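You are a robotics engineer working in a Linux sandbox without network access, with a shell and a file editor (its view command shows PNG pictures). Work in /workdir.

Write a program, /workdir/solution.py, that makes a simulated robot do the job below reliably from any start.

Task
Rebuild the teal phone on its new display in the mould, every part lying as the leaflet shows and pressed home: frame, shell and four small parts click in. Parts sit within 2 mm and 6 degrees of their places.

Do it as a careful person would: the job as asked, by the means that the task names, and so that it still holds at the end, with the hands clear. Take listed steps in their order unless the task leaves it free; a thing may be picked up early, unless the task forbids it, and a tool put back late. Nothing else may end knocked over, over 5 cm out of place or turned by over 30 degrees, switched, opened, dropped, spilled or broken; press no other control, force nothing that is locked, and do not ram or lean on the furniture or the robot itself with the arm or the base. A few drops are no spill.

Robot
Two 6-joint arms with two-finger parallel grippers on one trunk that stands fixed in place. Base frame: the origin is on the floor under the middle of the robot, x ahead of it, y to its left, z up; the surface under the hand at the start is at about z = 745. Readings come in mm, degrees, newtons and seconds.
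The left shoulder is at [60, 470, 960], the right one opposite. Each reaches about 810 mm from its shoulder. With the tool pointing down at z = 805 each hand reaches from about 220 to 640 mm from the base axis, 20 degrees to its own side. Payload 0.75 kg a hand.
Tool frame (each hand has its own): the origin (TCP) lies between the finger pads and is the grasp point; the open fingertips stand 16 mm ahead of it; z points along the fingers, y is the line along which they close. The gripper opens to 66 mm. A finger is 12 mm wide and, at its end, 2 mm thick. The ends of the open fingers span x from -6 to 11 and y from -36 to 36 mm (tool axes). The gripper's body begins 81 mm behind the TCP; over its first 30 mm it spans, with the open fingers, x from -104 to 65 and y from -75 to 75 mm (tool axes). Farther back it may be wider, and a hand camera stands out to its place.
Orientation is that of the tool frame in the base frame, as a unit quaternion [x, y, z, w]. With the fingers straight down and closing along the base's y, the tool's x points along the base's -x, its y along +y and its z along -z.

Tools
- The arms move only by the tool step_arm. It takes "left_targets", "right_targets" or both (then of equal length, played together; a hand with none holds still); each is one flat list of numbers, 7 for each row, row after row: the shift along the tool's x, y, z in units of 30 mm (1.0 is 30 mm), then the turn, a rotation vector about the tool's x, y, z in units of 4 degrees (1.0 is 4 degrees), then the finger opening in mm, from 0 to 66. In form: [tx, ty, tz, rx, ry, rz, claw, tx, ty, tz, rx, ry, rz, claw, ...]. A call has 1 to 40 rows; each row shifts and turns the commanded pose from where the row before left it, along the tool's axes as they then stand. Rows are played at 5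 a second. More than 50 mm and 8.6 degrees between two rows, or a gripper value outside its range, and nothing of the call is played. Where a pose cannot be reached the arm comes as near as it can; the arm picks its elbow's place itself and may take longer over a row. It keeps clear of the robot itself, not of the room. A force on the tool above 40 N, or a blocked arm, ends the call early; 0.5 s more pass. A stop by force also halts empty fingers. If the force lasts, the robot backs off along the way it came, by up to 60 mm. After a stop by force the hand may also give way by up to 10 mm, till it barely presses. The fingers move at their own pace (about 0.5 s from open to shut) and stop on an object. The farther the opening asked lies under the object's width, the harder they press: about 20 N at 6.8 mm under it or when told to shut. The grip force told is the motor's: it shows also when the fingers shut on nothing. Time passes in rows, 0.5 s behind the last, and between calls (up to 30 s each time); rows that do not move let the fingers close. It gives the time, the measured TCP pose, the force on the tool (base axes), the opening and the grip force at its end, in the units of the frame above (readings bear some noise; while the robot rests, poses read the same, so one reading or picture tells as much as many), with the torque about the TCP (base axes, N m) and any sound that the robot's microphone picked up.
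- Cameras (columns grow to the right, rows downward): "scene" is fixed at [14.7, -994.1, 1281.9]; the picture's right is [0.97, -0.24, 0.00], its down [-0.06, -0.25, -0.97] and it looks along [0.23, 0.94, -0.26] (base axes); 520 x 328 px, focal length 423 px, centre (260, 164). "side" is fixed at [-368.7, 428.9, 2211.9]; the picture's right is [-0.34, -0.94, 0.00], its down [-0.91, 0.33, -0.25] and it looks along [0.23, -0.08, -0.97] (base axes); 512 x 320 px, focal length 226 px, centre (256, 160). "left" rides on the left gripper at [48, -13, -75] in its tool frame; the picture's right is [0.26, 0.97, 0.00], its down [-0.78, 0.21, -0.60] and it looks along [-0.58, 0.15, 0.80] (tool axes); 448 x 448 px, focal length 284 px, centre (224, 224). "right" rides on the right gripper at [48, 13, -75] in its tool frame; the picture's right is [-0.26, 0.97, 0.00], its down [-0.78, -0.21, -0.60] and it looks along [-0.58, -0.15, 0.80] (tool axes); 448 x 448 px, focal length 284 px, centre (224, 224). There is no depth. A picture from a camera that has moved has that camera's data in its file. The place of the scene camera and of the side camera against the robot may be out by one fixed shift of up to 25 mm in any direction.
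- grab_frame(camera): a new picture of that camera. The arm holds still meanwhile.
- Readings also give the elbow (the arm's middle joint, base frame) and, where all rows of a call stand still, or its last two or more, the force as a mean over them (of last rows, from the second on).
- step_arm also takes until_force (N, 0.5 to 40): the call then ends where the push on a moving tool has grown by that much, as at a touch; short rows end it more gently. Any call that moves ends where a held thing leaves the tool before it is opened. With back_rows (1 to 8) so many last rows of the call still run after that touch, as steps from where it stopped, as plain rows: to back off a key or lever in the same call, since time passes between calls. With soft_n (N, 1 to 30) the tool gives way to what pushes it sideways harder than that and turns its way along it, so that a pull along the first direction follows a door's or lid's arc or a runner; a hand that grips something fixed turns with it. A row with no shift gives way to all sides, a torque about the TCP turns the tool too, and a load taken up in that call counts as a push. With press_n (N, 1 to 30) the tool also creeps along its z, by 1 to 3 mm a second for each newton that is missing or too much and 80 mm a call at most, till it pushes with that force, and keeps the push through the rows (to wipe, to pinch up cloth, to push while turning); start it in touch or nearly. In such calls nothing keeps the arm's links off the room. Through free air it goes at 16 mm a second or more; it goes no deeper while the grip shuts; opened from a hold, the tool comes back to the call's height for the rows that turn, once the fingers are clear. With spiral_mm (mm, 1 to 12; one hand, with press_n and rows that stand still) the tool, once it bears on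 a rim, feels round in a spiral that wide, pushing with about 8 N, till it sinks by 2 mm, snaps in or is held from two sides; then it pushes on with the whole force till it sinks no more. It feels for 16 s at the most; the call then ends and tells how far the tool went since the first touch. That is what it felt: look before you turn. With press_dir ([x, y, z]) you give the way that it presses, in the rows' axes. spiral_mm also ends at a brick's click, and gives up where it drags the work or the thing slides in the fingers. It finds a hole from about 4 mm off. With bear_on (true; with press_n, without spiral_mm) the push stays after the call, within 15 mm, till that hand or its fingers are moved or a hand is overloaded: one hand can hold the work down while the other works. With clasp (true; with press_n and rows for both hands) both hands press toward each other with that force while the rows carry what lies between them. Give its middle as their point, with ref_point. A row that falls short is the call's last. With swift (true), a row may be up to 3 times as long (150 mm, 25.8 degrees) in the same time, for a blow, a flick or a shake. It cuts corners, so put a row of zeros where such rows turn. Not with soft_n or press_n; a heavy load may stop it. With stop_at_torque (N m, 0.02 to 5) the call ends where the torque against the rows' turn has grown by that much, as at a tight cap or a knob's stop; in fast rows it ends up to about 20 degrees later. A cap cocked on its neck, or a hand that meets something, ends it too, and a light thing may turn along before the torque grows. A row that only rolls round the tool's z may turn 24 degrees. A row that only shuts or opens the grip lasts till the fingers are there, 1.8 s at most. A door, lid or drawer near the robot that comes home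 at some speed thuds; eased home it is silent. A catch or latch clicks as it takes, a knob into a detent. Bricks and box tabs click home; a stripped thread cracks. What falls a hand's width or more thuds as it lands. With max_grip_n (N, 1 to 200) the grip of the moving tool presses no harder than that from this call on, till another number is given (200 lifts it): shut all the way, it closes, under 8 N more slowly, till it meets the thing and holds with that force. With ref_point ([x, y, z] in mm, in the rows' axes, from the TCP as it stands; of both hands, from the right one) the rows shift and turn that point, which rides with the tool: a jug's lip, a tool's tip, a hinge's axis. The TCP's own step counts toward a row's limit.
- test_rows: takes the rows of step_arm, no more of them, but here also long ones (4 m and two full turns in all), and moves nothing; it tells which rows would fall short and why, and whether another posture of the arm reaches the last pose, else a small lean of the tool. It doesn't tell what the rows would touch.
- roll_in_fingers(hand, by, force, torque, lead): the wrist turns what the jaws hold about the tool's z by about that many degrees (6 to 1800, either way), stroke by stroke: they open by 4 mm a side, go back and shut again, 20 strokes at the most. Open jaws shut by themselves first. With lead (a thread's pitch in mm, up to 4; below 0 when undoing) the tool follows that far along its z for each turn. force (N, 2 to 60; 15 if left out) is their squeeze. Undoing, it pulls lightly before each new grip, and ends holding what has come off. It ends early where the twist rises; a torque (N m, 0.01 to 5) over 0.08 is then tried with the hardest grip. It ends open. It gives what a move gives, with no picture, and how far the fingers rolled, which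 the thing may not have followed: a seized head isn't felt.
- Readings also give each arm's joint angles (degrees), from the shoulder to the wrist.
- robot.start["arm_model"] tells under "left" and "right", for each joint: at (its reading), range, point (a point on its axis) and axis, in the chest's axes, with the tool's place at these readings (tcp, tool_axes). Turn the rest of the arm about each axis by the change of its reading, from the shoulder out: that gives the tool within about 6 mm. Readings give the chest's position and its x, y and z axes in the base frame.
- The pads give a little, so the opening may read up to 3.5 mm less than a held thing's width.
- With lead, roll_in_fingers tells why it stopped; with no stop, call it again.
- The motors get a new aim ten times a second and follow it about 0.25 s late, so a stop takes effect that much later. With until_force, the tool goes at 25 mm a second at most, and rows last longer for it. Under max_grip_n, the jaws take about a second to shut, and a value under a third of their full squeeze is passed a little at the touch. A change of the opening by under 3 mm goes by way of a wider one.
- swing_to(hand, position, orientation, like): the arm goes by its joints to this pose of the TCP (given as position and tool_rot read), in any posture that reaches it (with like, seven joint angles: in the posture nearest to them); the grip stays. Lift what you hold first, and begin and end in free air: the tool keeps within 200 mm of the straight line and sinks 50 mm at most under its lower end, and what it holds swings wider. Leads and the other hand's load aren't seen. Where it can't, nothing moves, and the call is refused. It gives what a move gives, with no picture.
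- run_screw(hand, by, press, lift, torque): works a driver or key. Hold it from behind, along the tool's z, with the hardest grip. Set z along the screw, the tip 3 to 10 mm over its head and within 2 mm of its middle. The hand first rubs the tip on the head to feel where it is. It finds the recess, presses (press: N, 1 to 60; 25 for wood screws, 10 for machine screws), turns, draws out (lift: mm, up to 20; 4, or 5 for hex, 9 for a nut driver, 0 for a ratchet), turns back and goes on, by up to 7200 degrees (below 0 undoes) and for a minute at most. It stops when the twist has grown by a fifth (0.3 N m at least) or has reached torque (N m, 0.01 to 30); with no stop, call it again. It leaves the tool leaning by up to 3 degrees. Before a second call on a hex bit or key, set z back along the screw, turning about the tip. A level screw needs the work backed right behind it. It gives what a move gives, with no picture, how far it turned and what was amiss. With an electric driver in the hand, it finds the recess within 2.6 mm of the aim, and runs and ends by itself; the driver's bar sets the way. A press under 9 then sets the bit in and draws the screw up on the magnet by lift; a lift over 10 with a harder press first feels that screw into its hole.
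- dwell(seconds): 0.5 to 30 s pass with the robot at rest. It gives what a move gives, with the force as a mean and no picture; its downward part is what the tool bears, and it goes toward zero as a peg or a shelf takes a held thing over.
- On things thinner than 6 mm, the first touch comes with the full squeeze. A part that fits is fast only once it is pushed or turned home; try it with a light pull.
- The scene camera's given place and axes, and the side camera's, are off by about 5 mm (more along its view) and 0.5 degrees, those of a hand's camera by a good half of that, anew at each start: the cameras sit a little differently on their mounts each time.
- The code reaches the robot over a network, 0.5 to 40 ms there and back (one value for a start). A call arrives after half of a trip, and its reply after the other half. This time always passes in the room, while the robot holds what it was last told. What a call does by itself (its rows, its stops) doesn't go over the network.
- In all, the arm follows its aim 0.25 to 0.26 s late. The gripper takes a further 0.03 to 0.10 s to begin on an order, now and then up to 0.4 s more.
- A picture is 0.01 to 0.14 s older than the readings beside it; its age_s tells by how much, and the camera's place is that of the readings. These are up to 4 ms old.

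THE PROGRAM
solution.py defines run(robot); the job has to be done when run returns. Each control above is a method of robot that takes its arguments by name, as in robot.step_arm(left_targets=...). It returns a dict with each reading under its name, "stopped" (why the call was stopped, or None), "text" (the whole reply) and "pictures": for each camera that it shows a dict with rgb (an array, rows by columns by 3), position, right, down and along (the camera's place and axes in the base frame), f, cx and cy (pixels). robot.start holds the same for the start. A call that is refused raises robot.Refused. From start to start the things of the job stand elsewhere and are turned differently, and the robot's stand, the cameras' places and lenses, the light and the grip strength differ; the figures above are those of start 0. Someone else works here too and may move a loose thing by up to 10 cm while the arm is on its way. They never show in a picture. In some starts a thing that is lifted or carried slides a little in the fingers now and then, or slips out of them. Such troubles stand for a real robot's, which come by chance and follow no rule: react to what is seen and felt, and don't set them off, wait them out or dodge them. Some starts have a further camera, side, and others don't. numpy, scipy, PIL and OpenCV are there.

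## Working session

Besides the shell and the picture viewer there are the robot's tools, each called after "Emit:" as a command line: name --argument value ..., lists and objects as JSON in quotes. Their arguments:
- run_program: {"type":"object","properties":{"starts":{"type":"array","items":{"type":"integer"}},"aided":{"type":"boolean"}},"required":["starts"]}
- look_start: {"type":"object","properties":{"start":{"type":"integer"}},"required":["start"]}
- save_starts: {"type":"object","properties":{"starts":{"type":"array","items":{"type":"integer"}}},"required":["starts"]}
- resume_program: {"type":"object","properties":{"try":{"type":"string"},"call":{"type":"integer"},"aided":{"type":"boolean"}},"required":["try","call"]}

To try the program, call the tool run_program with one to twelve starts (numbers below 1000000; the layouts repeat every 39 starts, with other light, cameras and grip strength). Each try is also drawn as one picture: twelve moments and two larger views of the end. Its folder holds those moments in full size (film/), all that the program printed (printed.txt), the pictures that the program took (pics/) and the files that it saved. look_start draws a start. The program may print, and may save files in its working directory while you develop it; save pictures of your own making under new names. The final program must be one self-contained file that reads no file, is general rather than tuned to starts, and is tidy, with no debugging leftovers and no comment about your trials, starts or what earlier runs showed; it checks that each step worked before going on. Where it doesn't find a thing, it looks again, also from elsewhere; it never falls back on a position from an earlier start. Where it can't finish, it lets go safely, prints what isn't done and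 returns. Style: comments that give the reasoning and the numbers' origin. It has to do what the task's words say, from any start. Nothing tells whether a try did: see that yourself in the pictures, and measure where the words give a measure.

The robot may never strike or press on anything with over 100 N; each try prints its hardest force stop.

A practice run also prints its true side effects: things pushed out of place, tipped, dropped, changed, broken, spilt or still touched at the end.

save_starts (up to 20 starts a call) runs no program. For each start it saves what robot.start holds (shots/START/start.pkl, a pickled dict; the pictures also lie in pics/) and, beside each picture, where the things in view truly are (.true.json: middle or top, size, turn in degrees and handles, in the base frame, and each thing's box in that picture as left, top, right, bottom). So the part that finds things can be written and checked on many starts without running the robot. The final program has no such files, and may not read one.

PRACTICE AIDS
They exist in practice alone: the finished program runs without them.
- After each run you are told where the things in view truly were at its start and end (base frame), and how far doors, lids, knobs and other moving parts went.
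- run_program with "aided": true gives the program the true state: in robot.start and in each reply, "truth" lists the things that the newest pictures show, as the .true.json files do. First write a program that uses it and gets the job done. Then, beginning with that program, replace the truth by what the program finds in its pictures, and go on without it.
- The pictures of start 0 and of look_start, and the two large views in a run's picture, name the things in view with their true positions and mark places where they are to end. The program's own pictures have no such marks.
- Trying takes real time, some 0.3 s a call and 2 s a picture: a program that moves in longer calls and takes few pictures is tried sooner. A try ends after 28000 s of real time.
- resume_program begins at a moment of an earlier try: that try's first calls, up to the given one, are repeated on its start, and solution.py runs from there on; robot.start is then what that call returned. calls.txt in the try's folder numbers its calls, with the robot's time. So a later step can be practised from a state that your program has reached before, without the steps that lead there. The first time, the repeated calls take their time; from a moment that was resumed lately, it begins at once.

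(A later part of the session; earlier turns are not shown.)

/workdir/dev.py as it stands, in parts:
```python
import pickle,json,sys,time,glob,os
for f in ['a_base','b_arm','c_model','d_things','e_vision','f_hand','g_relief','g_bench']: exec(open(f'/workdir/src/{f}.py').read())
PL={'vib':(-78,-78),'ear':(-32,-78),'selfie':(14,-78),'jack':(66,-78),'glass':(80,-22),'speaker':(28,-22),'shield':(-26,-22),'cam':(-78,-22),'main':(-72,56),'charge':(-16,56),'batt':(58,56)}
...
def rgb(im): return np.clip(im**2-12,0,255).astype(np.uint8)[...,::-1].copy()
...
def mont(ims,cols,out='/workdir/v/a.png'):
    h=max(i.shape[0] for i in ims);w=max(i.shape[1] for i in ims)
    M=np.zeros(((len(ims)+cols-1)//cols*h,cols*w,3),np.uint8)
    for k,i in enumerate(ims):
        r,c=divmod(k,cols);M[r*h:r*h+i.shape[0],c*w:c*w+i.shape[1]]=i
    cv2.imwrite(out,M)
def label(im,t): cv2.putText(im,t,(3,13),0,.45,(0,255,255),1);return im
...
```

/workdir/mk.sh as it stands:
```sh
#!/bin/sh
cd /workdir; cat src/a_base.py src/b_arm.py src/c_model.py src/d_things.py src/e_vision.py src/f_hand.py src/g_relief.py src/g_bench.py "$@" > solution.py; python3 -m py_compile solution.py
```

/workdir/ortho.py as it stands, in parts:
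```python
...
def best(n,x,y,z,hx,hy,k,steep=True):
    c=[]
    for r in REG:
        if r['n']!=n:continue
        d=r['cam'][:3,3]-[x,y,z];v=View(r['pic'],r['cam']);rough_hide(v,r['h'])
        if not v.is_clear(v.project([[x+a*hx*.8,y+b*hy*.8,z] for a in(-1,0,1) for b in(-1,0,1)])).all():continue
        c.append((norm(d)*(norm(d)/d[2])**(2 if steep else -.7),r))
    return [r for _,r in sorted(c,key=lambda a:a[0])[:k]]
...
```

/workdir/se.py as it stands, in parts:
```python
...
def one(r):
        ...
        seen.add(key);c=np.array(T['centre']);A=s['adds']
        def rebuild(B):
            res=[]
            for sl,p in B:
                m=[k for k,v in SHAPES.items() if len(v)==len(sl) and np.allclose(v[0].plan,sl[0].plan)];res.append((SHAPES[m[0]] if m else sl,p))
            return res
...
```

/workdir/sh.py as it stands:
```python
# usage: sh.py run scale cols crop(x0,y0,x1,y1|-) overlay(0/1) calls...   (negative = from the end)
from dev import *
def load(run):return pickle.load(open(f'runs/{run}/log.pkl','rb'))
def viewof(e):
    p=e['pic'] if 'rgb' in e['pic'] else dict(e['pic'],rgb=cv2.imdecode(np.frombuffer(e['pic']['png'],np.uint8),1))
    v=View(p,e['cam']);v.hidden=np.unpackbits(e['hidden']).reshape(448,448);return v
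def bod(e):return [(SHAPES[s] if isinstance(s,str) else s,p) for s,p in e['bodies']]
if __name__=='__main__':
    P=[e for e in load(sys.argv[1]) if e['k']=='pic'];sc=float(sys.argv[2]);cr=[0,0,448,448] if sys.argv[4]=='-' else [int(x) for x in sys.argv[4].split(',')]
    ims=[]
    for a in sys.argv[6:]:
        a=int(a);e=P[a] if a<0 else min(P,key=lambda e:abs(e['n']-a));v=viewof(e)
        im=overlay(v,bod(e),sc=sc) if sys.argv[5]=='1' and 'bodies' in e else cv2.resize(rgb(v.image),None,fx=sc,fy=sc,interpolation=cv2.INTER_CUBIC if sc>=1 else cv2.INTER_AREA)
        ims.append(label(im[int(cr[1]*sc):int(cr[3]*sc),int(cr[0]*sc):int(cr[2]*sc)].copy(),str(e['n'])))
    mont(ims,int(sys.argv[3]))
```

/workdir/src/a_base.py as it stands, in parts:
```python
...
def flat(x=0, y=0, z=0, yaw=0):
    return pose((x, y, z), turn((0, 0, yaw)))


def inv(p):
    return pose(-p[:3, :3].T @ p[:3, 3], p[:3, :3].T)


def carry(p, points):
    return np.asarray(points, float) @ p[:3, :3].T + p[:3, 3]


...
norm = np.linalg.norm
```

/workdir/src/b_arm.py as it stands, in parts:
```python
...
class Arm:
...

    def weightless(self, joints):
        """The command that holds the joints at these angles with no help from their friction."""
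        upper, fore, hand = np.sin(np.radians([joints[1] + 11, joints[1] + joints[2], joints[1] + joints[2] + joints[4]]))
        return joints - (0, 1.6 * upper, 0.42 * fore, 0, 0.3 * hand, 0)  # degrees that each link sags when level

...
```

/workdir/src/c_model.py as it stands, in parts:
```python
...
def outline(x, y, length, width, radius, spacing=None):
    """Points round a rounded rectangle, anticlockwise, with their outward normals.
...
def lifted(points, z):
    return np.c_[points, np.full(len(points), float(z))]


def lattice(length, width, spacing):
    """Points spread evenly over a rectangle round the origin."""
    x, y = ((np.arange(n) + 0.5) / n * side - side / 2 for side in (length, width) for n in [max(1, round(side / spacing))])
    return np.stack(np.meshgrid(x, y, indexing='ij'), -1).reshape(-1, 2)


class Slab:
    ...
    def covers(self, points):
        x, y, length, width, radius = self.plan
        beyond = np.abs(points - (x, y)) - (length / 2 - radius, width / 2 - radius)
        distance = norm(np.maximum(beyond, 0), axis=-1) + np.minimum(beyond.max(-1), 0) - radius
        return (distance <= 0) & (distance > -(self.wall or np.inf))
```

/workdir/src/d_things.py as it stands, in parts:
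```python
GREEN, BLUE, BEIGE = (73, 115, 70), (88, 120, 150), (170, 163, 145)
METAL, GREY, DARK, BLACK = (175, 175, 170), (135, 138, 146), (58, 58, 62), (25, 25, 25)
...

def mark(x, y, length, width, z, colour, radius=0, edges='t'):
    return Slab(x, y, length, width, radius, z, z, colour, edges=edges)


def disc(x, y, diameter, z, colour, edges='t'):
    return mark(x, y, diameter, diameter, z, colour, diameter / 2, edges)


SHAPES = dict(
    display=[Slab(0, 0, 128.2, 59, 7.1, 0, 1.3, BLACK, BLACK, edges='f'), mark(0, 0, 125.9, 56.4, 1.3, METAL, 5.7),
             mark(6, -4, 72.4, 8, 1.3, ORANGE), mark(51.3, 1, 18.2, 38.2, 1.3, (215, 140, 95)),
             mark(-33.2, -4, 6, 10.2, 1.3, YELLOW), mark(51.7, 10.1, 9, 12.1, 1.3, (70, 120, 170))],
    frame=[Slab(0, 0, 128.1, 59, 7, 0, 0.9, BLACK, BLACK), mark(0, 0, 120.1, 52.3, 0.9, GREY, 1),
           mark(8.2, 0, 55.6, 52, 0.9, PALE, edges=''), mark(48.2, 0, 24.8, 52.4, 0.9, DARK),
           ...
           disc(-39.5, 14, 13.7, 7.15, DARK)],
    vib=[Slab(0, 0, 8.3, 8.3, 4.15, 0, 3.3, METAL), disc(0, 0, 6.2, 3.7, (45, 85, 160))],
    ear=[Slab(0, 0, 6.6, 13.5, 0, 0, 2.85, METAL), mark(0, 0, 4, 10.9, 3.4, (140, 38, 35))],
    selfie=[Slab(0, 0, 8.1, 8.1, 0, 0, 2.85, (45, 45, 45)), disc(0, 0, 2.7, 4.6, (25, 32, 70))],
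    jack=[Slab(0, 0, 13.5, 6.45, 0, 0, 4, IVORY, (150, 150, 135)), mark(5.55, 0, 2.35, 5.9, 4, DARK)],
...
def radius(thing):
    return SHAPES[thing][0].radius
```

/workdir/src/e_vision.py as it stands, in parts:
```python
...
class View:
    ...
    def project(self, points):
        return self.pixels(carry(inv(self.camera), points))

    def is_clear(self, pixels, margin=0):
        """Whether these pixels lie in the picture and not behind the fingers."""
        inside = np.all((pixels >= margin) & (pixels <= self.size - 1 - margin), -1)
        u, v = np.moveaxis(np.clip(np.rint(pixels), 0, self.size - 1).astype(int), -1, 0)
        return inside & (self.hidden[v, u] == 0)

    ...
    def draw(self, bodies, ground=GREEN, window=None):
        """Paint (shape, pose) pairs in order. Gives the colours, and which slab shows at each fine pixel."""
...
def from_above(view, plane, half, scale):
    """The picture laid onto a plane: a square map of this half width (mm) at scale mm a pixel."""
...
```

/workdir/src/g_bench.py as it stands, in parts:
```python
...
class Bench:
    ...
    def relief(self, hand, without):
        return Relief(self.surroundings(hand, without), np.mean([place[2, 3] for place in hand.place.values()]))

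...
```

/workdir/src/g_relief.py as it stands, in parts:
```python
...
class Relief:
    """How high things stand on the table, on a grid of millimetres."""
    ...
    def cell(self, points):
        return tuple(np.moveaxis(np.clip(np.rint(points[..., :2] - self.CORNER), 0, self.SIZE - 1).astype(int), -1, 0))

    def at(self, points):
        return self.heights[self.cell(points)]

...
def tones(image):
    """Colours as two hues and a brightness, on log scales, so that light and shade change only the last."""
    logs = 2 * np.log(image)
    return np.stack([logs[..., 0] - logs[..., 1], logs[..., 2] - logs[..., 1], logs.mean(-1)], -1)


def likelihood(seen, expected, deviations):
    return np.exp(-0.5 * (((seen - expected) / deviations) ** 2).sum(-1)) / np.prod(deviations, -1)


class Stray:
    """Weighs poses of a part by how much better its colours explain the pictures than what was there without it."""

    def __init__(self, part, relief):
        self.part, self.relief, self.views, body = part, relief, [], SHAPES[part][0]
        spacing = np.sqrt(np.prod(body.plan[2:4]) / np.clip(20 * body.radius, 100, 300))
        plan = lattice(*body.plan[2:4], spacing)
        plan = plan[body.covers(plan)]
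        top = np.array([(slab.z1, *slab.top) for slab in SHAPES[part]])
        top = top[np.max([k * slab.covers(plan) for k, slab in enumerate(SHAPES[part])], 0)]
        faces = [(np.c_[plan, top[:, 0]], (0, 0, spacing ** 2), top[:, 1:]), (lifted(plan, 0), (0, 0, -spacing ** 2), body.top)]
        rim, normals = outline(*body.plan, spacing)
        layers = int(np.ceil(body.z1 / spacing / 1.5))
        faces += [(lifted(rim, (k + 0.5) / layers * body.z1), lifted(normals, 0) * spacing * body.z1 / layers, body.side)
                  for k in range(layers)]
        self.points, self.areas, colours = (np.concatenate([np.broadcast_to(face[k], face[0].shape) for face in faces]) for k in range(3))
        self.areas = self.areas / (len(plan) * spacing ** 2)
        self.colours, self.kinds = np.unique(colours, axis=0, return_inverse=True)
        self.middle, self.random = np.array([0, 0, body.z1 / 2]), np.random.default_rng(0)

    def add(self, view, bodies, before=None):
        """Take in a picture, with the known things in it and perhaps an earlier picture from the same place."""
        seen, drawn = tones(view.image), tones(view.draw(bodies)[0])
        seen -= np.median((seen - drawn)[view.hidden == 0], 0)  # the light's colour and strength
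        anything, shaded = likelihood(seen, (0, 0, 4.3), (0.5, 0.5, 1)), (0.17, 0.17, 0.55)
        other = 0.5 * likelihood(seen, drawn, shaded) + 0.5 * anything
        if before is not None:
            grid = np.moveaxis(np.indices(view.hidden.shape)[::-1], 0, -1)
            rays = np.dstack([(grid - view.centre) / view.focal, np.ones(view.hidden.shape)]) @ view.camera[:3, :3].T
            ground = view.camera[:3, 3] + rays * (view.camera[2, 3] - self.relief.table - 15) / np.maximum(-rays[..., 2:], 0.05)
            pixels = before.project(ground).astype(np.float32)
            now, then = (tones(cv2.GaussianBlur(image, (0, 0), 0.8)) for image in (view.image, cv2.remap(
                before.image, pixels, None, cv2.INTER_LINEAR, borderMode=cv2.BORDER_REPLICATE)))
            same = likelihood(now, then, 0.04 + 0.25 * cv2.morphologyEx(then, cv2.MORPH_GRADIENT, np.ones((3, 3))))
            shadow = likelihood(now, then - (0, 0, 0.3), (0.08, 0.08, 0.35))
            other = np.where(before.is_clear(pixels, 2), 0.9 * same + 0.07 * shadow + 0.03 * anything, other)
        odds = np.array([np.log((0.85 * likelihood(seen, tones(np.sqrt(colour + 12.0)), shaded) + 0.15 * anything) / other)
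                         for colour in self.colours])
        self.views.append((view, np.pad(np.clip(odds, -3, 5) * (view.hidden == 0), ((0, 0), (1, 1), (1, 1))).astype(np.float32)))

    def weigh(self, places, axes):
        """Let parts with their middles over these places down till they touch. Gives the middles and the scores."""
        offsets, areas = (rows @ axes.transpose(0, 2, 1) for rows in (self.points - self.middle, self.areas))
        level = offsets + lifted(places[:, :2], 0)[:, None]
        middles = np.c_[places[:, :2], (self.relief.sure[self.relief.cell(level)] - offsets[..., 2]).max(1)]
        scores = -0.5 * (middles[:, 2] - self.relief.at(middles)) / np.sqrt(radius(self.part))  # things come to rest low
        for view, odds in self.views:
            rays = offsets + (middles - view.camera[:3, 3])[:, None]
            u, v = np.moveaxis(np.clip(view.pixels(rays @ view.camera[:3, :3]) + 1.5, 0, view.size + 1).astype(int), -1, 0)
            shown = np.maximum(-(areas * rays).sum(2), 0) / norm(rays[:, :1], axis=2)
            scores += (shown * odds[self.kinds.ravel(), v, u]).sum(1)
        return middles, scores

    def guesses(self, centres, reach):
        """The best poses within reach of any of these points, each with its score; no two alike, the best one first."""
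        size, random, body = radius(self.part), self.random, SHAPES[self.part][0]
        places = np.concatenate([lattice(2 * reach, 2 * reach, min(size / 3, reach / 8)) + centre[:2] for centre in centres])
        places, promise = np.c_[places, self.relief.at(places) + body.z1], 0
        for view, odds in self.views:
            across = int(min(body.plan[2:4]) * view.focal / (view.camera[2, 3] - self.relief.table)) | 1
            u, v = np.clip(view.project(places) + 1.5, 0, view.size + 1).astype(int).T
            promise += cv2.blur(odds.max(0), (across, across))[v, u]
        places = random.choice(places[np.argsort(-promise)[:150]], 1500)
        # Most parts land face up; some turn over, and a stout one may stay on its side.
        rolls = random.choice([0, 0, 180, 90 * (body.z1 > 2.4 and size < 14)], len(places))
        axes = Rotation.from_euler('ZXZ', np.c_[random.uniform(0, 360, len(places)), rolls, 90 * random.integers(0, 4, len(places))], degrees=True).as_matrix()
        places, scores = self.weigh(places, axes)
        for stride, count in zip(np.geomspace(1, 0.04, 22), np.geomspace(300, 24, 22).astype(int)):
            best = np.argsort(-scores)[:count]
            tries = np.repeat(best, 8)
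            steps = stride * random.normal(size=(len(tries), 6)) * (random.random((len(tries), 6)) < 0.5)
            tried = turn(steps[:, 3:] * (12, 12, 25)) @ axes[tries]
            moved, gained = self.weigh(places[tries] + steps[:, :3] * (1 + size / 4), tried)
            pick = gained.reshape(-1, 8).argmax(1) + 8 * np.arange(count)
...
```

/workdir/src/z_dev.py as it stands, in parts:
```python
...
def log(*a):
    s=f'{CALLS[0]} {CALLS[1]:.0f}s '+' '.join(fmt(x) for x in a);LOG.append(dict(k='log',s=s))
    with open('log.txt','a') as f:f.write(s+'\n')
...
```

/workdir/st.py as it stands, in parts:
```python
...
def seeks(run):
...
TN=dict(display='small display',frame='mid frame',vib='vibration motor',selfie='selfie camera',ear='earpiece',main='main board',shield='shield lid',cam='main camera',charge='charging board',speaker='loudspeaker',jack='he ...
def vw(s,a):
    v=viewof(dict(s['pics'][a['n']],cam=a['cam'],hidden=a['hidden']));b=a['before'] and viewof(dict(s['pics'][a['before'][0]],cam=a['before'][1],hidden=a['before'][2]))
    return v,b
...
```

```bash
cd /workdir; cat > ed.py <<'E'
def sub(f,a,b):
    f='src/'+f+'.py';s=open(f).read();assert s.count(a)==1,(f,s.count(a),a);open(f,'w').write(s.replace(a,b))
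def cut(f,a,b,new):
    f='src/'+f+'.py';s=open(f).read();assert s.count(a)==1,(f,s.count(a),a);i=s.index(a);j=s.index(b,i) if b else len(s);open(f,'w').write(s[:i]+new+s[j:])
E
python3 - <<'E'
from ed import *
f='d_things'
cut(f,"GREEN, BLUE, BEIGE =","\n\n\ndef mark",'''GREEN, BLUE, BEIGE = (74, 115, 71), (90, 120, 145), (160, 154, 138)
METAL, GREY, DARK, BLACK = (170, 172, 170), (130, 132, 132), (54, 55, 55), (25, 25, 25)
RED, ORANGE, YELLOW, GOLD, TEAL = (132, 48, 43), (168, 105, 56), (192, 155, 48), (165, 138, 68), (44, 98, 104)
BOARD, NAVY, PALE, IVORY = (51, 90, 60), (50, 62, 102), (170, 173, 172), (185, 184, 167)''')
sub(f,"(45, 85, 160)","(49, 85, 145)");sub(f,"(140, 38, 35)","RED");sub(f,"(25, 32, 70)","(23, 30, 52)")
f='g_relief'
cut(f,"        self.colours, self.kinds = np.unique","        if before is not None:",'''        self.colours, self.kinds = np.unique(colours, axis=0, return_inverse=True)
        # Only the marks tell a part's face from its plain back, so they count for a third of it however small they are.
        self.plain = np.all(self.colours == body.top, 1).argmax()
        marked = np.any(self.colours != body.top, 1) & np.any(self.colours != body.side, 1)
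        self.stress = marked * max(0.33 / np.any(top[:, 1:] != body.top, 1).mean() - 1, 0)
        self.middle, self.random = np.array([0, 0, body.z1 / 2]), np.random.default_rng(0)

    def add(self, view, bodies, before=None):
        """Take in a picture, with the known things in it and perhaps an earlier picture from the same place."""
        seen, drawn = tones(view.image), tones(view.draw(bodies)[0])
        seen -= np.median((seen - drawn)[view.hidden == 0], 0)  # the light's colour and strength
        anything = likelihood(seen, (0, 0, 4.3), (0.5, 0.5, 1))
        other = 0.5 * resemblance(seen, drawn) + 0.5 * anything
''')
cut(f,"        odds = np.array([np.log((0.85","    def weigh",'''        # Where the ground has the part's own colour, an unchanged pixel speaks neither for nor against it.
        odds = np.array([np.log((0.85 * resemblance(seen, colour) + 0.15 * anything) / np.minimum(other, resemblance(colour, colour)))
                         for colour in tones(np.sqrt(self.colours + 12.0))]).clip(-3, 5)
        odds += self.stress[:, None, None] * (odds - odds[self.plain])
        self.views.append((view, np.pad(odds * (view.hidden == 0), ((0, 0), (1, 1), (1, 1))).astype(np.float32)))

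''')
sub(f,'class Stray:','''def resemblance(seen, expected):
    """The likelihood of tones where a colour is expected. Cameras differ more on strong hues than on greys."""
    return likelihood(seen, expected, (0.08, 0.08, 0.5) + np.abs(expected) * (0.2, 0.2, 0))


class Stray:''')
sub(f,'promise += cv2.blur(odds.max(0), (across, across))[v, u]','promise += cv2.blur(np.minimum(odds.max(0), 5), (across, across))[v, u]')
cut(f,"        # Most parts land face up;","        axes = Rotation",'''        # A small part may turn over as it falls, and a stout one may stay on its side.
        rolls = random.choice([0, 0, 180 * (size < 20), 90 * (size < 14)], len(places))
''')
E
python3 - <<'E'
s=open('/workdir/se.py').read()
a=s.index("        def rebuild");b=s.index("        S=Stray")
open('/workdir/se.py','w').write(s[:a]+"        rebuild=lambda B:bod(dict(bodies=B))\n"+s[b:])
E
time OMP_NUM_THREADS=1 timeout 570 python3 se.py
```

```text
0:128 display T0 | *16.7/0 | *22.2/1 y-0
0:258 frame T0 | *14.4/0 | *21.9/0 y-1
0:294 frame T0 | *10.1/1 | *17.7/0 y-0
0:428 vib T0 | *14.3/17 *11.3/166 *10.3/128 | *19.9/9 *13.4/160 *11.7/64 y50
0:477 vib T90 | *4.3/132 *3.8/82 *2.7/156 | *4.7/123 *3.9/82 *2.5/163 y-145
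0:551 selfie T2 | *4.4/4 *3.2/154 *2.5/98 | *6.8/1 *6.1/152 *4.4/90 y89
0:600 ear T0 | *14.1/9 *10.9/167 *7.2/120 | *20.2/10 *13.3/158 *7.6/88 y1
0:990 charge T0 | *5.9/1 *2.7/174 -1.3/0 | *9.0/1 *3.6/166 -0.4/176 y1
0:1053 speaker T8 | *8.8/5 *7.6/176 *3.3/110 | *12.0/7 *8.0/176 *3.0/90 y179
0:1309 shell T6 | *11.1/0 -1.5/0 | *20.1/1 y2
12:200 frame T0 | *8.1/3 | *11.9/1 y0
12:472 ear T0 | *13.4/17 *9.6/169 *7.5/118 | *20.3/14 *11.9/169 *8.6/71 y1
12:883 charge T0 | *6.1/2 *3.6/157 -0.1/0 | *10.6/1 *5.7/165 -1.8/131 y-0
12:1299 glass T0 | *12.3/5 *7.6/170 *7.0/64 | *14.4/11 *8.2/167 *6.7/75 y20
2:783 charge T0 | *5.9/1 *3.2/165 -1.7/19 | *10.0/1 *5.3/180 -1.9/126 y0
26:931 batt T19 | *19.0/20 -1.0/0 -1.3/0 | *28.5/19 y1
3:206 frame T0 | *19.9/0 | *27.6/0 y-1
3:249 frame T0 | *15.2/1 | *22.8/0 y-1
3:361 vib T180 | *14.1/151 *14.0/124 *11.4/128 | *19.8/161 *19.2/131 *13.3/101 y92
3:734 cam T0 | *16.0/10 *15.1/172 *11.6/54 | *20.6/4 *18.5/178 *8.6/90 y88
3:772 cam T0 | *12.1/11 *10.1/178 *6.8/72 | *17.1/9 *13.9/179 *7.4/74 y90
3:897 charge T0 | *6.3/1 *2.7/166 *-1.9/154 | *10.4/1 *4.5/169 -1.6/130 y-0
3:956 speaker T180 | *12.6/169 *10.7/111 *9.8/15 | *18.7/173 *13.7/117 *12.8/12 y2
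3:1029 jack T0 | *-0.5/134 *-0.9/109 -1.0/14 | 2.5/15 *2.1/154 *2.0/25 y-177
3:1092 batt T0 | *18.3/3 -1.1/0 -2.5/0 | *28.0/1 y-0
3:1209 shell T0 | *19.0/0 -4.7/0 -5.9/0 | *28.3/0 y1
3:1253 shell T20 | *12.8/17 | *19.9/22 y4
5:204 frame T16 | *8.6/16 1.4/0 | *13.2/16 y-1
5:238 frame T0 | *4.2/1 0.2/1 | *8.2/0 y-1
5:377 vib T0 | *5.6/7 *4.7/65 *3.2/177 | *9.3/1 *3.9/180 *3.1/90 y164
5:413 vib T0 | *5.4/32 *3.3/180 *2.1/90 | *8.7/1 *5.1/70 *4.8/66 y119
5:516 selfie T0 | *9.8/9 *7.4/164 *6.5/128 | *12.7/10 *10.3/151 *8.9/117 y96
5:599 ear T180 | 0.9/175 -0.1/0 -0.2/0 | 0.5/179 0.4/114 0.4/179 y-45
5:713 shield T0 | *12.6/1 *8.1/178 -0.3/124 | *17.9/4 *8.9/169 y1
5:748 shield T0 | *8.8/1 *5.9/176 -0.1/0 | *14.4/1 *7.7/175 y0
5:1012 charge T23 | *7.4/20 *5.6/169 *-1.1/0 | *11.5/21 *7.0/169 y-0
5:1114 speaker T0 | *7.0/7 *4.7/171 *1.7/65 | *11.5/4 *8.0/177 *1.8/90 y-179
5:1149 speaker T1 | *5.3/2 *4.7/175 *2.4/96 | *8.5/5 *6.7/178 *1.9/90 y-180
5:1244 jack T0 | *21.4/14 *20.5/165 *20.4/64 | *29.5/14 *27.6/165 *27.3/60 y1
5:1371 batt T0 | *7.3/3 -1.3/0 -1.3/0 | *13.3/1 y0
5:1404 batt T7 | *4.9/4 | *11.2/7 y-0
5:1652 glass T180 | *12.3/177 *9.9/1 *9.2/112 | *20.3/179 *14.4/1 *8.6/90 y104
real	9m30.016s
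user	0m0.442s
sys	0m0.083s
```

```bash
cd /workdir; cat > od.py <<'E'
from st import *
ims=[]
for a in sys.argv[1:]:
    r,n=a.split(':');s=[s for s in seeks(r) if s['n']<int(n)][-1];T=np.array(s['T']['centre']);k=0;A=s['adds']
    S=Stray(s['part'],Relief(bod(A[0]),A[0]['table']));print(S.colours.tolist(),S.stress)
    for ad in A:
        v,b=vw(s,ad)
        if b is None or not v.is_clear(v.project(T),10) or k>=3:continue
        k+=1;S.add(v,bod(ad),b);o=S.views[-1][1][:,1:-1,1:-1]
        h=30;c=np.clip(v.project(T),h,448-h).astype(int);side=np.all(S.colours==SHAPES[s['part']][0].side,1).argmax()
        seen, drawn = tones(v.image), tones(v.draw(bod(ad))[0]);wb=np.median((seen - drawn)[v.hidden == 0], 0);p=v.project(T).astype(int)
        print(wb,(seen-wb)[p[1],p[0]],tones(np.sqrt(S.colours[S.plain]+12.)))
        def col(x):return np.dstack([np.clip(-x*80,0,255),np.clip(x*50,0,255),np.clip(x*50,0,255)]).astype(np.uint8)
        for im in(rgb(v.image),col(o[S.plain]),col(o[side])):ims.append(label(cv2.resize(im[c[1]-h:c[1]+h,c[0]-h:c[0]+h],(150,150),interpolation=cv2.INTER_NEAREST),a[4:]))
mont(ims,9)
E
python3 od.py 030_3:1029 030_5:599 030_0:477
```

```text
[[54, 55, 55], [150, 150, 135], [185, 184, 167]] [0.98 0.   0.  ]
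[ 0.01 -0.05  0.05] [ 0.01 -0.05  5.21] [ 0.01 -0.09  5.25]
[ 0.01 -0.06 -0.02] [ 0.   -0.05  5.32] [ 0.01 -0.09  5.25]
[[93.50000000000001, 94.60000000000001, 93.50000000000001], [132.0, 48.0, 43.0], [170.0, 172.0, 170.0]] [0 0 0]
[ 0.03 -0.04 -0.  ] [ 0.04 -0.12  4.57] [-0.01 -0.01  5.21]
[ 0.04 -0.03  0.05] [ 0.04 -0.13  4.43] [-0.01 -0.01  5.21]
[[49.0, 85.0, 145.0], [93.50000000000001, 94.60000000000001, 93.50000000000001], [170.0, 172.0, 170.0]] [0 0 0]
[ 0.03 -0.04 -0.16] [-0.01 -0.01  5.25] [-0.01 -0.01  5.21]
[ 0.03 -0.04 -0.12] [-0.01  0.    5.33] [-0.01 -0.01  5.21]
[ 0.03 -0.04 -0.12] [-0.    0.    5.17] [-0.01 -0.01  5.21]
```

View /workdir/v/a.png

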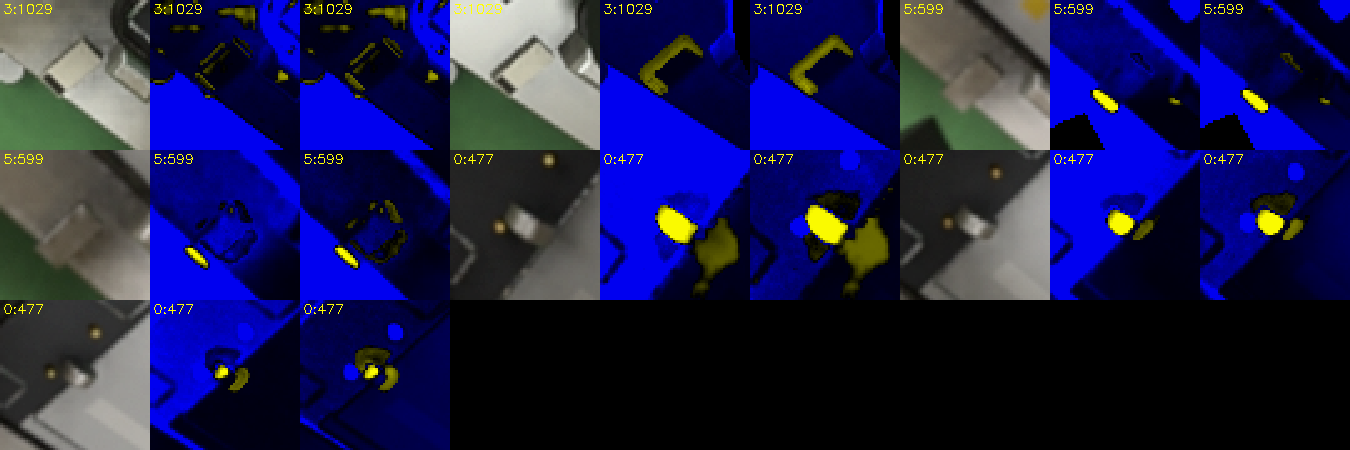

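```bash
cd /workdir; python3 - <<'E'
from ed import *
f='g_relief'
cut(f,"class Stray:","    def weigh",'''def contours(image):
    """How steeply the tones change at each pixel."""
    return norm([cv2.Sobel(image, -1, k, 1 - k, scale=1 / 8) for k in (0, 1)], axis=(0, 3))


class Stray:
    """Weighs poses of a part by how much better it explains the pictures than what was there without it."""

    def __init__(self, part, relief):
        self.part, self.relief, self.views, body = part, relief, [], SHAPES[part][0]
        spacing = np.sqrt(np.prod(body.plan[2:4]) / np.clip(20 * body.radius, 100, 300))
        plan = lattice(*body.plan[2:4], spacing)
        plan = plan[body.covers(plan)]
        top = np.array([(slab.z1, *slab.top) for slab in SHAPES[part]])
        top = top[np.max([k * slab.covers(plan) for k, slab in enumerate(SHAPES[part])], 0)]
        # Each row of faces: points, their outward normals times the share of the part that they stand for, colours.
        faces = [(np.c_[plan, top[:, 0]], (0, 0, 1 / len(plan)), top[:, 1:]), (lifted(plan, 0), (0, 0, -1 / len(plan)), body.top)]
        rim, normals = outline(*body.plan, spacing)
        layers = int(np.ceil(body.z1 / spacing / 1.5))
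        faces += [(lifted(rim, (k + 0.5) / layers * body.z1), lifted(normals, 0) * body.z1 / layers / spacing / len(plan), body.side)
                  for k in range(layers)]
        faces += [(lifted(rim, z), (0, 0, way / len(rim)), (0, 0, 0)) for z, way in ((0, -1), (body.z1, 1))]  # the outlines
        self.points, self.areas, colours = (np.concatenate([np.broadcast_to(face[k], face[0].shape) for face in faces]) for k in range(3))
        self.colours, self.kinds = np.unique(colours, axis=0, return_inverse=True)
        # Only the marks tell a part's face from its plain back, so they count for a third of it however small they are.
        self.plain = np.all(self.colours == body.top, 1).argmax()
        marked = np.any(self.colours != body.top, 1) & np.any(self.colours != body.side, 1)
        self.stress = marked * max(0.33 / np.any(top[:, 1:] != body.top, 1).mean() - 1, 0)
        self.middle, self.random = np.array([0, 0, body.z1 / 2]), np.random.default_rng(0)

    def add(self, view, bodies, before=None):
        """Take in a picture, with the known things in it and perhaps an earlier picture from the same place."""
        seen, drawn = tones(view.image), tones(view.draw(bodies)[0])
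        seen -= np.median((seen - drawn)[view.hidden == 0], 0)  # the light's colour and strength
        anything = likelihood(seen, (0, 0, 4.3), (0.5, 0.5, 1))
        other, new_edges = 0.5 * resemblance(seen, drawn) + 0.5 * anything, 0
        if before is not None:
            grid = np.moveaxis(np.indices(view.hidden.shape)[::-1], 0, -1)
            rays = np.dstack([(grid - view.centre) / view.focal, np.ones(view.hidden.shape)]) @ view.camera[:3, :3].T
            ground = view.camera[:3, 3] + rays * (view.camera[2, 3] - self.relief.table - 15) / np.maximum(-rays[..., 2:], 0.05)
            pixels = before.project(ground).astype(np.float32)
            now, then = (tones(cv2.GaussianBlur(image, (0, 0), 0.8)) for image in (view.image, cv2.remap(
                before.image, pixels, None, cv2.INTER_LINEAR, borderMode=cv2.BORDER_REPLICATE)))
            same = likelihood(now, then, 0.04 + 0.25 * cv2.morphologyEx(then, cv2.MORPH_GRADIENT, np.ones((3, 3))))
            shadow = likelihood(now, then - (0, 0, 0.3), (0.08, 0.08, 0.35))
            known = before.is_clear(pixels, 2)
            other = np.where(known, 0.9 * same + 0.07 * shadow + 0.03 * anything, other)
            new_edges = known * np.log((contours(now) + 0.01) / (cv2.dilate(contours(then), np.ones((3, 3))) + 0.01))
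        odds = []
        for colour in tones(np.sqrt(self.colours + 12.0)):
            fitting = 0.85 * resemblance(seen, colour) + 0.15 * anything
            # Where the ground has the part's own colour, an unchanged pixel speaks neither for nor against it.
            odds.append(np.clip(np.log(fitting / np.minimum(other, np.maximum(fitting, resemblance(colour, colour) / 8))), -3, 4))
        odds += self.stress[:, None, None] * (odds - odds[self.plain])
        odds[0] = 2 * np.maximum(new_edges, -0.3)
        self.views.append((view, np.pad(odds * (view.hidden == 0), ((0, 0), (1, 1), (1, 1))).astype(np.float32)))

''')
sub(f,"promise += cv2.blur(np.minimum(odds.max(0), 5), (across, across))[v, u]","promise += cv2.blur(np.minimum(odds[1:].max(0), 4) + np.maximum(odds[0], 0), (across, across))[v, u]")
E
time OMP_NUM_THREADS=1 timeout 570 python3 se.py jack ear vib selfie
```

```text
0:428 vib T0 | *27.3/11 *24.4/168 *10.8/76 | *32.5/8 *25.8/171 *9.6/90 y-180
0:477 vib T90 | *6.8/142 *6.3/113 *3.6/42 | *7.6/144 *7.2/127 *3.7/174 y-98
0:551 selfie T2 | -2.4/89 -2.6/107 -3.4/90 | *8.7/153 *8.5/3 *5.0/127 y85
0:600 ear T0 | *26.3/11 *23.5/168 *10.5/111 | *31.8/8 *26.0/167 *8.3/90 y2
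12:472 ear T0 | *26.2/15 *22.6/171 *11.7/108 | *32.1/13 *25.1/170 *8.0/90 y1
3:361 vib T180 | *22.9/174 *19.7/19 *14.0/109 | *28.0/175 *20.9/7 *19.9/114 y73
3:1029 jack T0 | *5.4/1 *4.9/177 *2.6/82 | *7.2/6 *6.3/173 *5.2/61 y-1
5:377 vib T0 | *10.8/5 *8.7/174 *6.0/82 | *14.2/0 *8.3/180 *5.0/90 y162
5:413 vib T0 | *8.6/1 *8.0/179 *4.9/180 | *11.7/1 *7.6/180 *4.0/90 y121
5:516 selfie T0 | *21.5/5 *19.0/160 *8.4/73 | *24.6/12 *21.9/158 *8.0/90 y94
5:599 ear T180 | *2.8/167 1.4/172 0.9/170 | *4.3/175 *2.7/113 *1.8/174 y-179
5:1244 jack T0 | *31.2/8 *30.3/172 *21.8/67 | *38.9/8 *37.0/172 *26.9/108 y-3
6:519 selfie T180 | -3.1/49 -3.2/128 -3.5/90 | *13.5/175 *8.2/121 *7.7/8 y179
6:1337 jack T0 | *31.3/7 *30.3/173 *20.5/73 | *38.5/8 *37.0/173 *26.3/104 y2
real	3m13.279s
user	5m13.898s
sys	0m21.718s
```

```bash
cd /workdir; cat > sf.py <<'E'
from sh import *
import glob
ims=[]
for d in sorted(glob.glob('runs/030_*'))+sorted(glob.glob('runs/029_*')):
    L=load(d[5:]);got=0;best={}
    for e in L:
        if e['k']=='pic' and 'bodies' in e and e['share']>.5:
            for n,p in e['bodies']:
                if n=='selfie':
                    v=viewof(e);c=carry(p,(0,0,3));dist=norm(v.camera[:3,3]-c)
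                    if dist<150 and v.is_clear(v.project(c),20) and dist<best.get(e['station'],(999,))[0]:best[e['station']]=(dist,v,p)
    for k,(dist,v,p) in best.items():
        im,_=from_above(v,p@flat(z=2.85),7,0.125);ims.append(label((255*(rgb(im)/255.)**.6).astype(np.uint8),f'{d[-2:]} {dist:.0f}'))
mont(ims,10)
E
python3 sf.py
```

```text
(no output)
```

View /workdir/v/a.png

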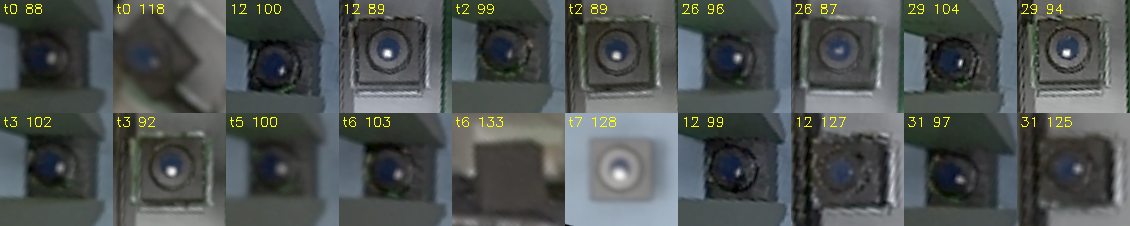

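```bash
cd /workdir; python3 - <<'E'
from ed import *
sub('d_things',"disc(0, 0, 2.7, 4.6, (23, 30, 52))","disc(0, 0, 3, 4.6, (30, 36, 56))")
f='g_relief'
sub(f,'''        faces += [(lifted(rim, z), (0, 0, way / len(rim)), (0, 0, 0)) for z, way in ((0, -1), (body.z1, 1))]  # the outlines
''','''        # Two numbers below any colour stand for "has an edge", on the outlines, and "has none", amid the back.
        faces += [(lifted(rim, z), (0, 0, way / len(rim)), -2) for z, way in ((0, -1), (body.z1, 1))]
        faces += [(lifted(0.4 * plan[::5], 0), (0, 0, -5 / len(plan)), -1)]
''')
cut(f,"        self.colours, self.kinds = np.unique","        self.middle",'''        colours, self.kinds = np.unique(colours, axis=0, return_inverse=True)
        self.colours = colours = colours[2:]
        # Only the marks tell a part's face from its plain back, so they count for a third of it however small they are.
        self.plain = np.all(colours == body.top, 1).argmax()
        marked = np.any(colours != body.top, 1) & np.any(colours != body.side, 1)
        self.stress = marked * max(0.33 / np.any(top[:, 1:] != body.top, 1).mean() - 1, 0)
''')
cut(f,"        other, new_edges = 0.5","    def weigh",'''        other, new_edges = 0.5 * resemblance(seen, drawn) + 0.5 * anything, np.zeros(view.hidden.shape)
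        now = tones(cv2.GaussianBlur(view.image, (0, 0), 0.8))
        if before is not None:
            grid = np.moveaxis(np.indices(view.hidden.shape)[::-1], 0, -1)
            rays = np.dstack([(grid - view.centre) / view.focal, np.ones(view.hidden.shape)]) @ view.camera[:3, :3].T
            ground = view.camera[:3, 3] + rays * (view.camera[2, 3] - self.relief.table - 15) / np.maximum(-rays[..., 2:], 0.05)
            pixels = before.project(ground).astype(np.float32)
            then = tones(cv2.remap(cv2.GaussianBlur(before.image, (0, 0), 0.8), pixels, None, cv2.INTER_LINEAR,
                                   borderMode=cv2.BORDER_REPLICATE))
            same = likelihood(now, then, 0.04 + 0.25 * cv2.morphologyEx(then, cv2.MORPH_GRADIENT, np.ones((3, 3))))
            shadow = likelihood(now, then - (0, 0, 0.3), (0.08, 0.08, 0.35))
            known = before.is_clear(pixels, 2)
            other = np.where(known, 0.9 * same + 0.07 * shadow + 0.03 * anything, other)
            new_edges = known * np.log((contours(now) + 0.01) / (cv2.dilate(contours(then), np.ones((3, 3))) + 0.01))
        colours = tones(np.sqrt(self.colours + 12.0))
        fitting = np.array([0.85 * resemblance(seen, colour) + 0.15 * anything for colour in colours])
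        # Where the ground has the part's own colour, an unchanged pixel speaks neither for nor against it.
        other = np.minimum(other, np.maximum(fitting, resemblance(colours, colours)[:, None, None] / 8))
        odds = np.log(fitting / other).clip(-3, 4)
        promise = odds.max(0) + 2 * np.maximum(new_edges, 0)
        odds += self.stress[:, None, None] * np.log(fitting / fitting[self.plain]).clip(-3, 3)
        odds = np.r_[[2 * np.maximum(new_edges, -0.3), -2 * np.log(np.maximum(contours(now) / 0.04, 1)), promise], odds]
        self.views.append((view, np.pad(odds * (view.hidden == 0), ((0, 0), (1, 1), (1, 1))).astype(np.float32)))

''')
s=open('src/g_relief.py').read()
s=s.replace("odds = np.r_[[2 * np.maximum(new_edges, -0.3), -2 * np.log(np.maximum(contours(now) / 0.04, 1)), promise], odds]","odds = np.r_[[2 * np.maximum(new_edges, -0.3), -2 * np.log(np.maximum(contours(now) / 0.04, 1))], odds, [promise]]")
s=s.replace("cv2.blur(np.minimum(odds[1:].max(0), 4) + np.maximum(odds[0], 0), (across, across))","cv2.blur(odds[-1], (across, across))")
open('src/g_relief.py','w').write(s)
E
time OMP_NUM_THREADS=1 timeout 570 python3 se.py jack ear vib selfie speaker cam glass
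```

```text
0:428 vib T0 | *27.3/13 *21.1/175 *13.1/72 | *32.5/9 *22.1/180 *9.4/90 y6
0:477 vib T90 | *4.1/42 *3.6/94 *3.0/165 | *4.0/172 *3.7/69 *3.5/90 y20
0:551 selfie T2 | *5.9/9 *4.2/99 *3.5/79 | *8.3/6 *5.5/100 *4.9/83 y86
0:600 ear T0 | *26.3/10 *16.9/162 *9.6/74 | *31.8/10 *12.9/180 *6.5/90 y1
0:1053 speaker T8 | *13.5/6 *12.8/175 *7.0/66 | *16.6/6 *13.4/175 *5.1/90 y-177
12:472 ear T0 | *26.2/14 *16.0/170 *12.6/61 | *32.0/9 *13.0/163 *8.0/90 y1
12:1299 glass T0 | *22.0/8 *17.7/172 *12.4/72 | *23.2/13 *17.1/162 *6.9/90 y-33
3:361 vib T180 | *22.7/165 *19.9/15 *12.5/76 | *27.8/176 *21.0/5 *17.5/111 y162
3:734 cam T0 | *30.8/10 *19.6/178 *15.0/73 | *35.0/3 *16.9/163 *13.0/90 y92
3:772 cam T0 | *19.3/7 *9.8/178 *5.4/90 | *24.2/7 *7.7/90 *7.4/180 y90
3:956 speaker T180 | *23.1/175 *21.3/10 *15.8/117 | *29.4/174 *24.5/7 *19.9/114 y-179
3:1029 jack T0 | *5.4/5 *4.9/178 *3.0/89 | *7.1/3 *6.2/174 *5.2/63 y-1
5:377 vib T0 | *10.6/2 *8.4/60 *7.2/172 | *14.3/1 *6.3/180 *5.0/90 y162
5:413 vib T0 | *8.6/3 *6.2/162 *3.8/180 | *11.7/2 *5.4/175 *5.3/180 y174
5:516 selfie T0 | *20.8/5 *14.1/158 *9.9/67 | *23.8/13 *11.8/150 *7.0/90 y-178
5:599 ear T180 | *2.6/167 1.3/173 *1.0/113 | *4.0/176 *2.4/111 *1.6/175 y-179
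5:1114 speaker T0 | *16.0/7 *14.3/173 *2.3/79 | *20.2/7 *17.4/176 *2.7/90 y179
5:1149 speaker T1 | *5.5/1 *5.0/168 *3.2/113 | *8.4/5 *6.7/171 *2.4/90 y-178
5:1244 jack T0 | *31.6/8 *30.1/171 *19.3/73 | *39.3/8 *37.0/173 *23.8/73 y-2
5:1652 glass T180 | *18.5/164 *17.9/17 *9.7/77 | *25.5/172 *21.8/5 *9.1/90 y146
6:519 selfie T180 | *9.4/177 *8.0/1 *5.9/112 | *13.5/177 *10.0/8 *8.7/112 y-178
6:1015 cam T0 | *15.8/8 *9.1/72 *7.5/155 | *20.1/8 *7.1/90 *4.2/90 y92
6:1232 speaker T0 | *34.5/2 *33.5/178 *16.7/73 | *39.5/1 *36.8/179 *13.0/90 y2
6:1337 jack T0 | *31.7/7 *30.3/173 *21.8/67 | *39.0/8 *36.7/169 *25.4/77 y2
6:2017 glass T0 | *19.4/4 *15.7/175 *13.9/57 | *20.0/7 *15.1/169 *13.0/63 y74
real	6m5.534s
user	11m3.450s
sys	0m43.214s
```

```bash
cd /workdir; python3 - <<'E'
from ed import *
f='g_relief'
sub(f,"self.middle, self.random = np.array([0, 0, body.z1 / 2]), np.random.default_rng(0)","self.half, self.random = half_size(part), np.random.default_rng(0)\n        self.middle = self.half * (0, 0, 1)")
cut(f,"        middles = np.c_[places[:, :2], (self.relief.sure","        for view, odds in self.views:\n            rays",'''        ground = self.relief.sure[self.relief.cell(level)]
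        middles = np.c_[places[:, :2], (ground - offsets[..., 2]).max(1)]
        # Things come to rest low, and never higher than if they lay flat on the highest ground beneath them.
        tiptoe = middles[:, 2] - ground.max(1) - self.half[np.abs(axes[:, 2]).argmax(1)]
        scores = -(0.5 * (middles[:, 2] - self.relief.at(middles)) + 10 * np.maximum(tiptoe, 0)) / np.sqrt(radius(self.part))
''')
open('src/d_things.py','a').write('''

def half_size(part):
    """Half the sides of the box round a part."""
    return np.r_[SHAPES[part][0].plan[2:4], max(slab.z1 for slab in SHAPES[part])] / 2
''')
E
python3 - <<'E'
import json,glob,collections,numpy as np
D=collections.defaultdict(list)
for f in glob.glob('/workdir/shots/*/pics/*.true.json'):
    T=json.load(open(f));T=T['things'] if isinstance(T,dict) else T
    for t in T:D[t['name']].append(t)
for k,v in D.items():
    key='centre' if 'centre' in v[0] else 'top'
    c=np.array([t[key] for t in v if key in t]);print(k,len(v),c.min(0),c.max(0),v[0].get('size'))
import cv2
ims=[cv2.imread(f) for f in sorted(glob.glob('/workdir/shots/*/pics/*side.png'))[:2]]
cv2.imwrite('/workdir/v/a.png',np.hstack([cv2.resize(i[:220,100:400],None,fx=2.2,fy=2.2) for i in ims]))
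E
(OMP_NUM_THREADS=1 python3 se.py > se.out 2>&1 &)
```

```text
small display 156 [343. 293. 759.] [517. 434. 759.] [128.0, 59.0, 2.0]
earpiece 136 [ 344. -179.  760.] [493. -54. 760.] [7.0, 14.0, 4.0]
selfie camera 124 [ 343. -222.  760.] [499. -93. 760.] [8.0, 8.0, 5.0]
vibration motor 128 [ 344. -136.  760.] [506. -24. 760.] [9.0, 9.0, 4.0]
main board 156 [ 478. -134.  759.] [655.  11. 759.] [28.0, 50.0, 2.0]
charging board 136 [ 477. -177.  760.] [624. -40. 760.] [20.0, 22.0, 4.0]
headphone jack 124 [ 342. -271.  760.] [ 526. -136.  760.] [14.0, 7.0, 4.0]
slim battery 156 [ 476. -249.  760.] [ 639. -108.  760.] [53.0, 43.0, 5.0]
mid frame 156 [429. 303. 760.] [602. 414. 760.] [128.0, 59.0, 5.0]
main camera 136 [ 400. -116.  760.] [559. -15. 760.] [11.0, 11.0, 4.0]
shield lid 136 [ 399. -165.  759.] [545. -62. 759.] [17.0, 25.0, 2.0]
loudspeaker 136 [ 398. -216.  760.] [ 554. -112.  760.] [19.0, 13.0, 4.0]
teal phone shell 156 [516. 296. 762.] [687. 433. 762.] [128.0, 59.0, 7.0]
camera glass 120 [ 395. -253.  759.] [ 581. -159.  759.] [13.0, 13.0, 3.0]
module rest 112 [ 421. -182.  751.] [570. -77. 751.] [206.0, 204.0, 13.0]
display mould 124 [510. 105. 758.] [610. 205. 758.] [176.0, 106.0, 27.0]
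panel rest 116 [429. 303. 751.] [602. 409. 751.] [150.0, 262.0, 13.0]
red phone 20 [ 650. -675.  785.] [ 650. -675.  785.] [72.0, 150.0, 14.0]
yellow phone 20 [ 650. -765.  785.] [ 650. -765.  785.] [72.0, 150.0, 14.0]
```

View /workdir/v/a.png

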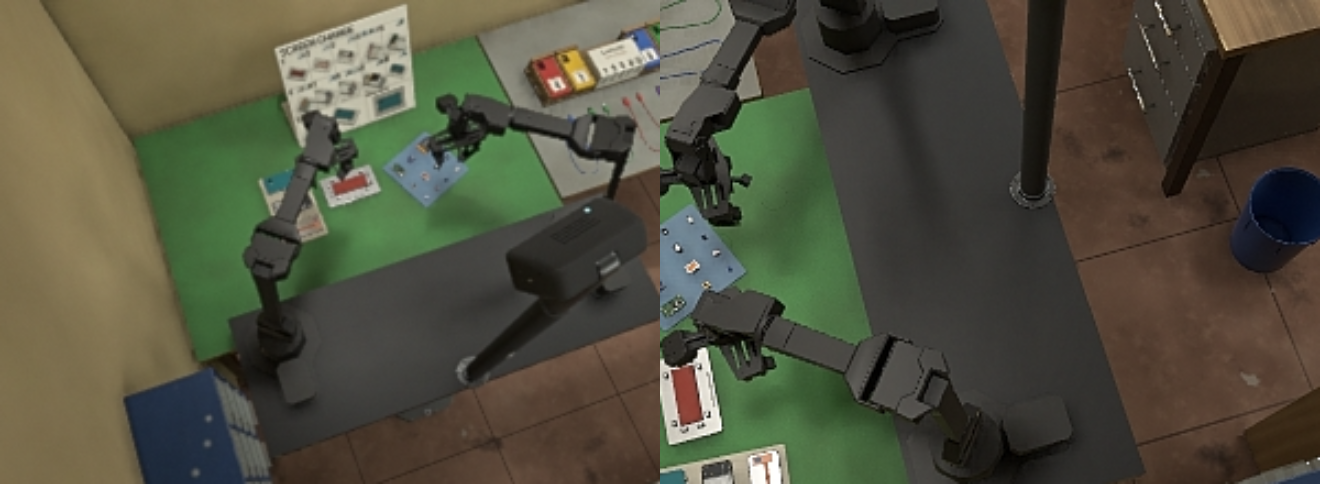

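```bash
cd /workdir; for r in 0 12 2 26 29 3 31 5 6; do echo "== $r"; grep -E "SLID|AGAIN|seen|INSPECT" runs/030_start$r/log.txt | awk '/SLID/{s=1;printf "%s SLID %s | ",$1,$4;next} s&&/seen/{printf "seen %s %s %s | ",$4,$5,$6;next} s&&/INSPECT/{print $4,$6,$7,$8,$10;s=0}' ; grep -c AGAIN runs/030_start$r/log.txt; done; python3 - <<'E'
from st import *
for d in sorted(glob.glob('runs/030_*')):
    L=load(d[5:]);T={};first={};out=[]
    for e in L:
        if e['k']=='truth':
            T.update({t['name']:t for t in e['things']})
            if 'mid frame' in [t['name'] for t in e['things']] and len(first)>1:
                F=T['mid frame'];P=inv(flat(*F['centre'],F['yaw']))
                for p in list(first):
                    if first[p] is None or p in('display','frame'):continue
                    c=carry(P,T[TN[p]]['centre'])
                    if TN[p] in [t['name'] for t in e['things']] and norm(c-first[p])>2.2 and p!=cur:out.append((e['n'],p,(c-first[p]).round(1).tolist(),T[TN[p]]['tilt']));first[p]=None
        if e['k']=='log' and ' INSPECT ' in e['s']:
            cur=p=e['s'].split()[3];F=T['mid frame'];first[p]=carry(inv(flat(*F['centre'],F['yaw'])),T[TN[p]]['centre'])
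    print(d,out)
E
```

```text
== 0
691 SLID ear | seen [-0.34 -0.22 0.11] | ear [-0.24 -0.33 -0.13 2.71
1
== 12
508 SLID ear | seen [0.45 0.10 1.97] | seen [-0.26 0.83 3.62] | seen [-0.42 0.65 3.64] | seen [-0.45 0.53 3.44] | seen [-0.08 0.71 3.42] | ear [0.15 -0.15 -0.06 -1.83
1008 SLID jack | seen [-0.35 1.18 3.28] | seen [-0.77 1.78 4.67] | seen [-0.29 1.64 4.17] | seen [-0.34 1.27 4.25] | seen [-0.38 1.19 4.12] | jack [0.13 -0.35 -0.14 -0.78
1338 SLID glass | seen [0.29 -0.09 0.09] | glass [-0.16 0.05 -0.43 2.16
0
== 2
2
== 26
1486 SLID glass | seen [0.67 -0.32 1.24] | seen [-0.69 -0.08 0.83] | 1525 SLID glass | seen [-0.70 0.04 0.96] | 1542 SLID glass | 1550 SLID glass | seen [0.40 -0.07 -0.41] | glass [0.32 -0.13 -0.70 2.45
8
== 29
1
== 3
526 SLID ear | seen [-0.00 -0.06 2.33] | ear [0.21 -0.19 0.23 -3.61
1
== 31
289 SLID vib | seen [-0.97 -0.07 1.23] | 0
== 5
850 SLID shield | seen [-0.45 0.07 -0.06] | shield [0.03 -0.10 0.71 -2.06
1
== 6
566 SLID ear | seen [0.08 -0.04 3.08] | ear [-0.34 -0.35 -0.09 5.27
1906 SLID shell | seen [-1.29 -0.54 2.67] | 1924 SLID shell | seen [-0.31 0.29 3.38] | shell [-0.17 -0.28 0.17 -0.42
2061 SLID glass | seen [0.62 -0.10 1.27] | seen [1.17 -0.09 1.33] | seen [0.45 0.22 1.15] | seen [0.43 0.04 1.13] | seen [0.59 -0.22 1.69] | glass [0.17 0.30 0.65 3.19
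1
runs/030_start0 []
runs/030_start12 []
runs/030_start2 []
runs/030_start26 [(1026, 'vib', [-1.2, -1.9, 0.0], 0)]
runs/030_start29 [(1200, 'charge', [0.0, -2.3, 0.0], 0)]
runs/030_start3 []
runs/030_start31 []
runs/030_start5 [(1485, 'main', [-1.1, -1.9, 0.0], 0), (1485, 'shield', [-1.1, -1.9, 0.0], 0)]
runs/030_start6 []
runs/030_start7 []
```

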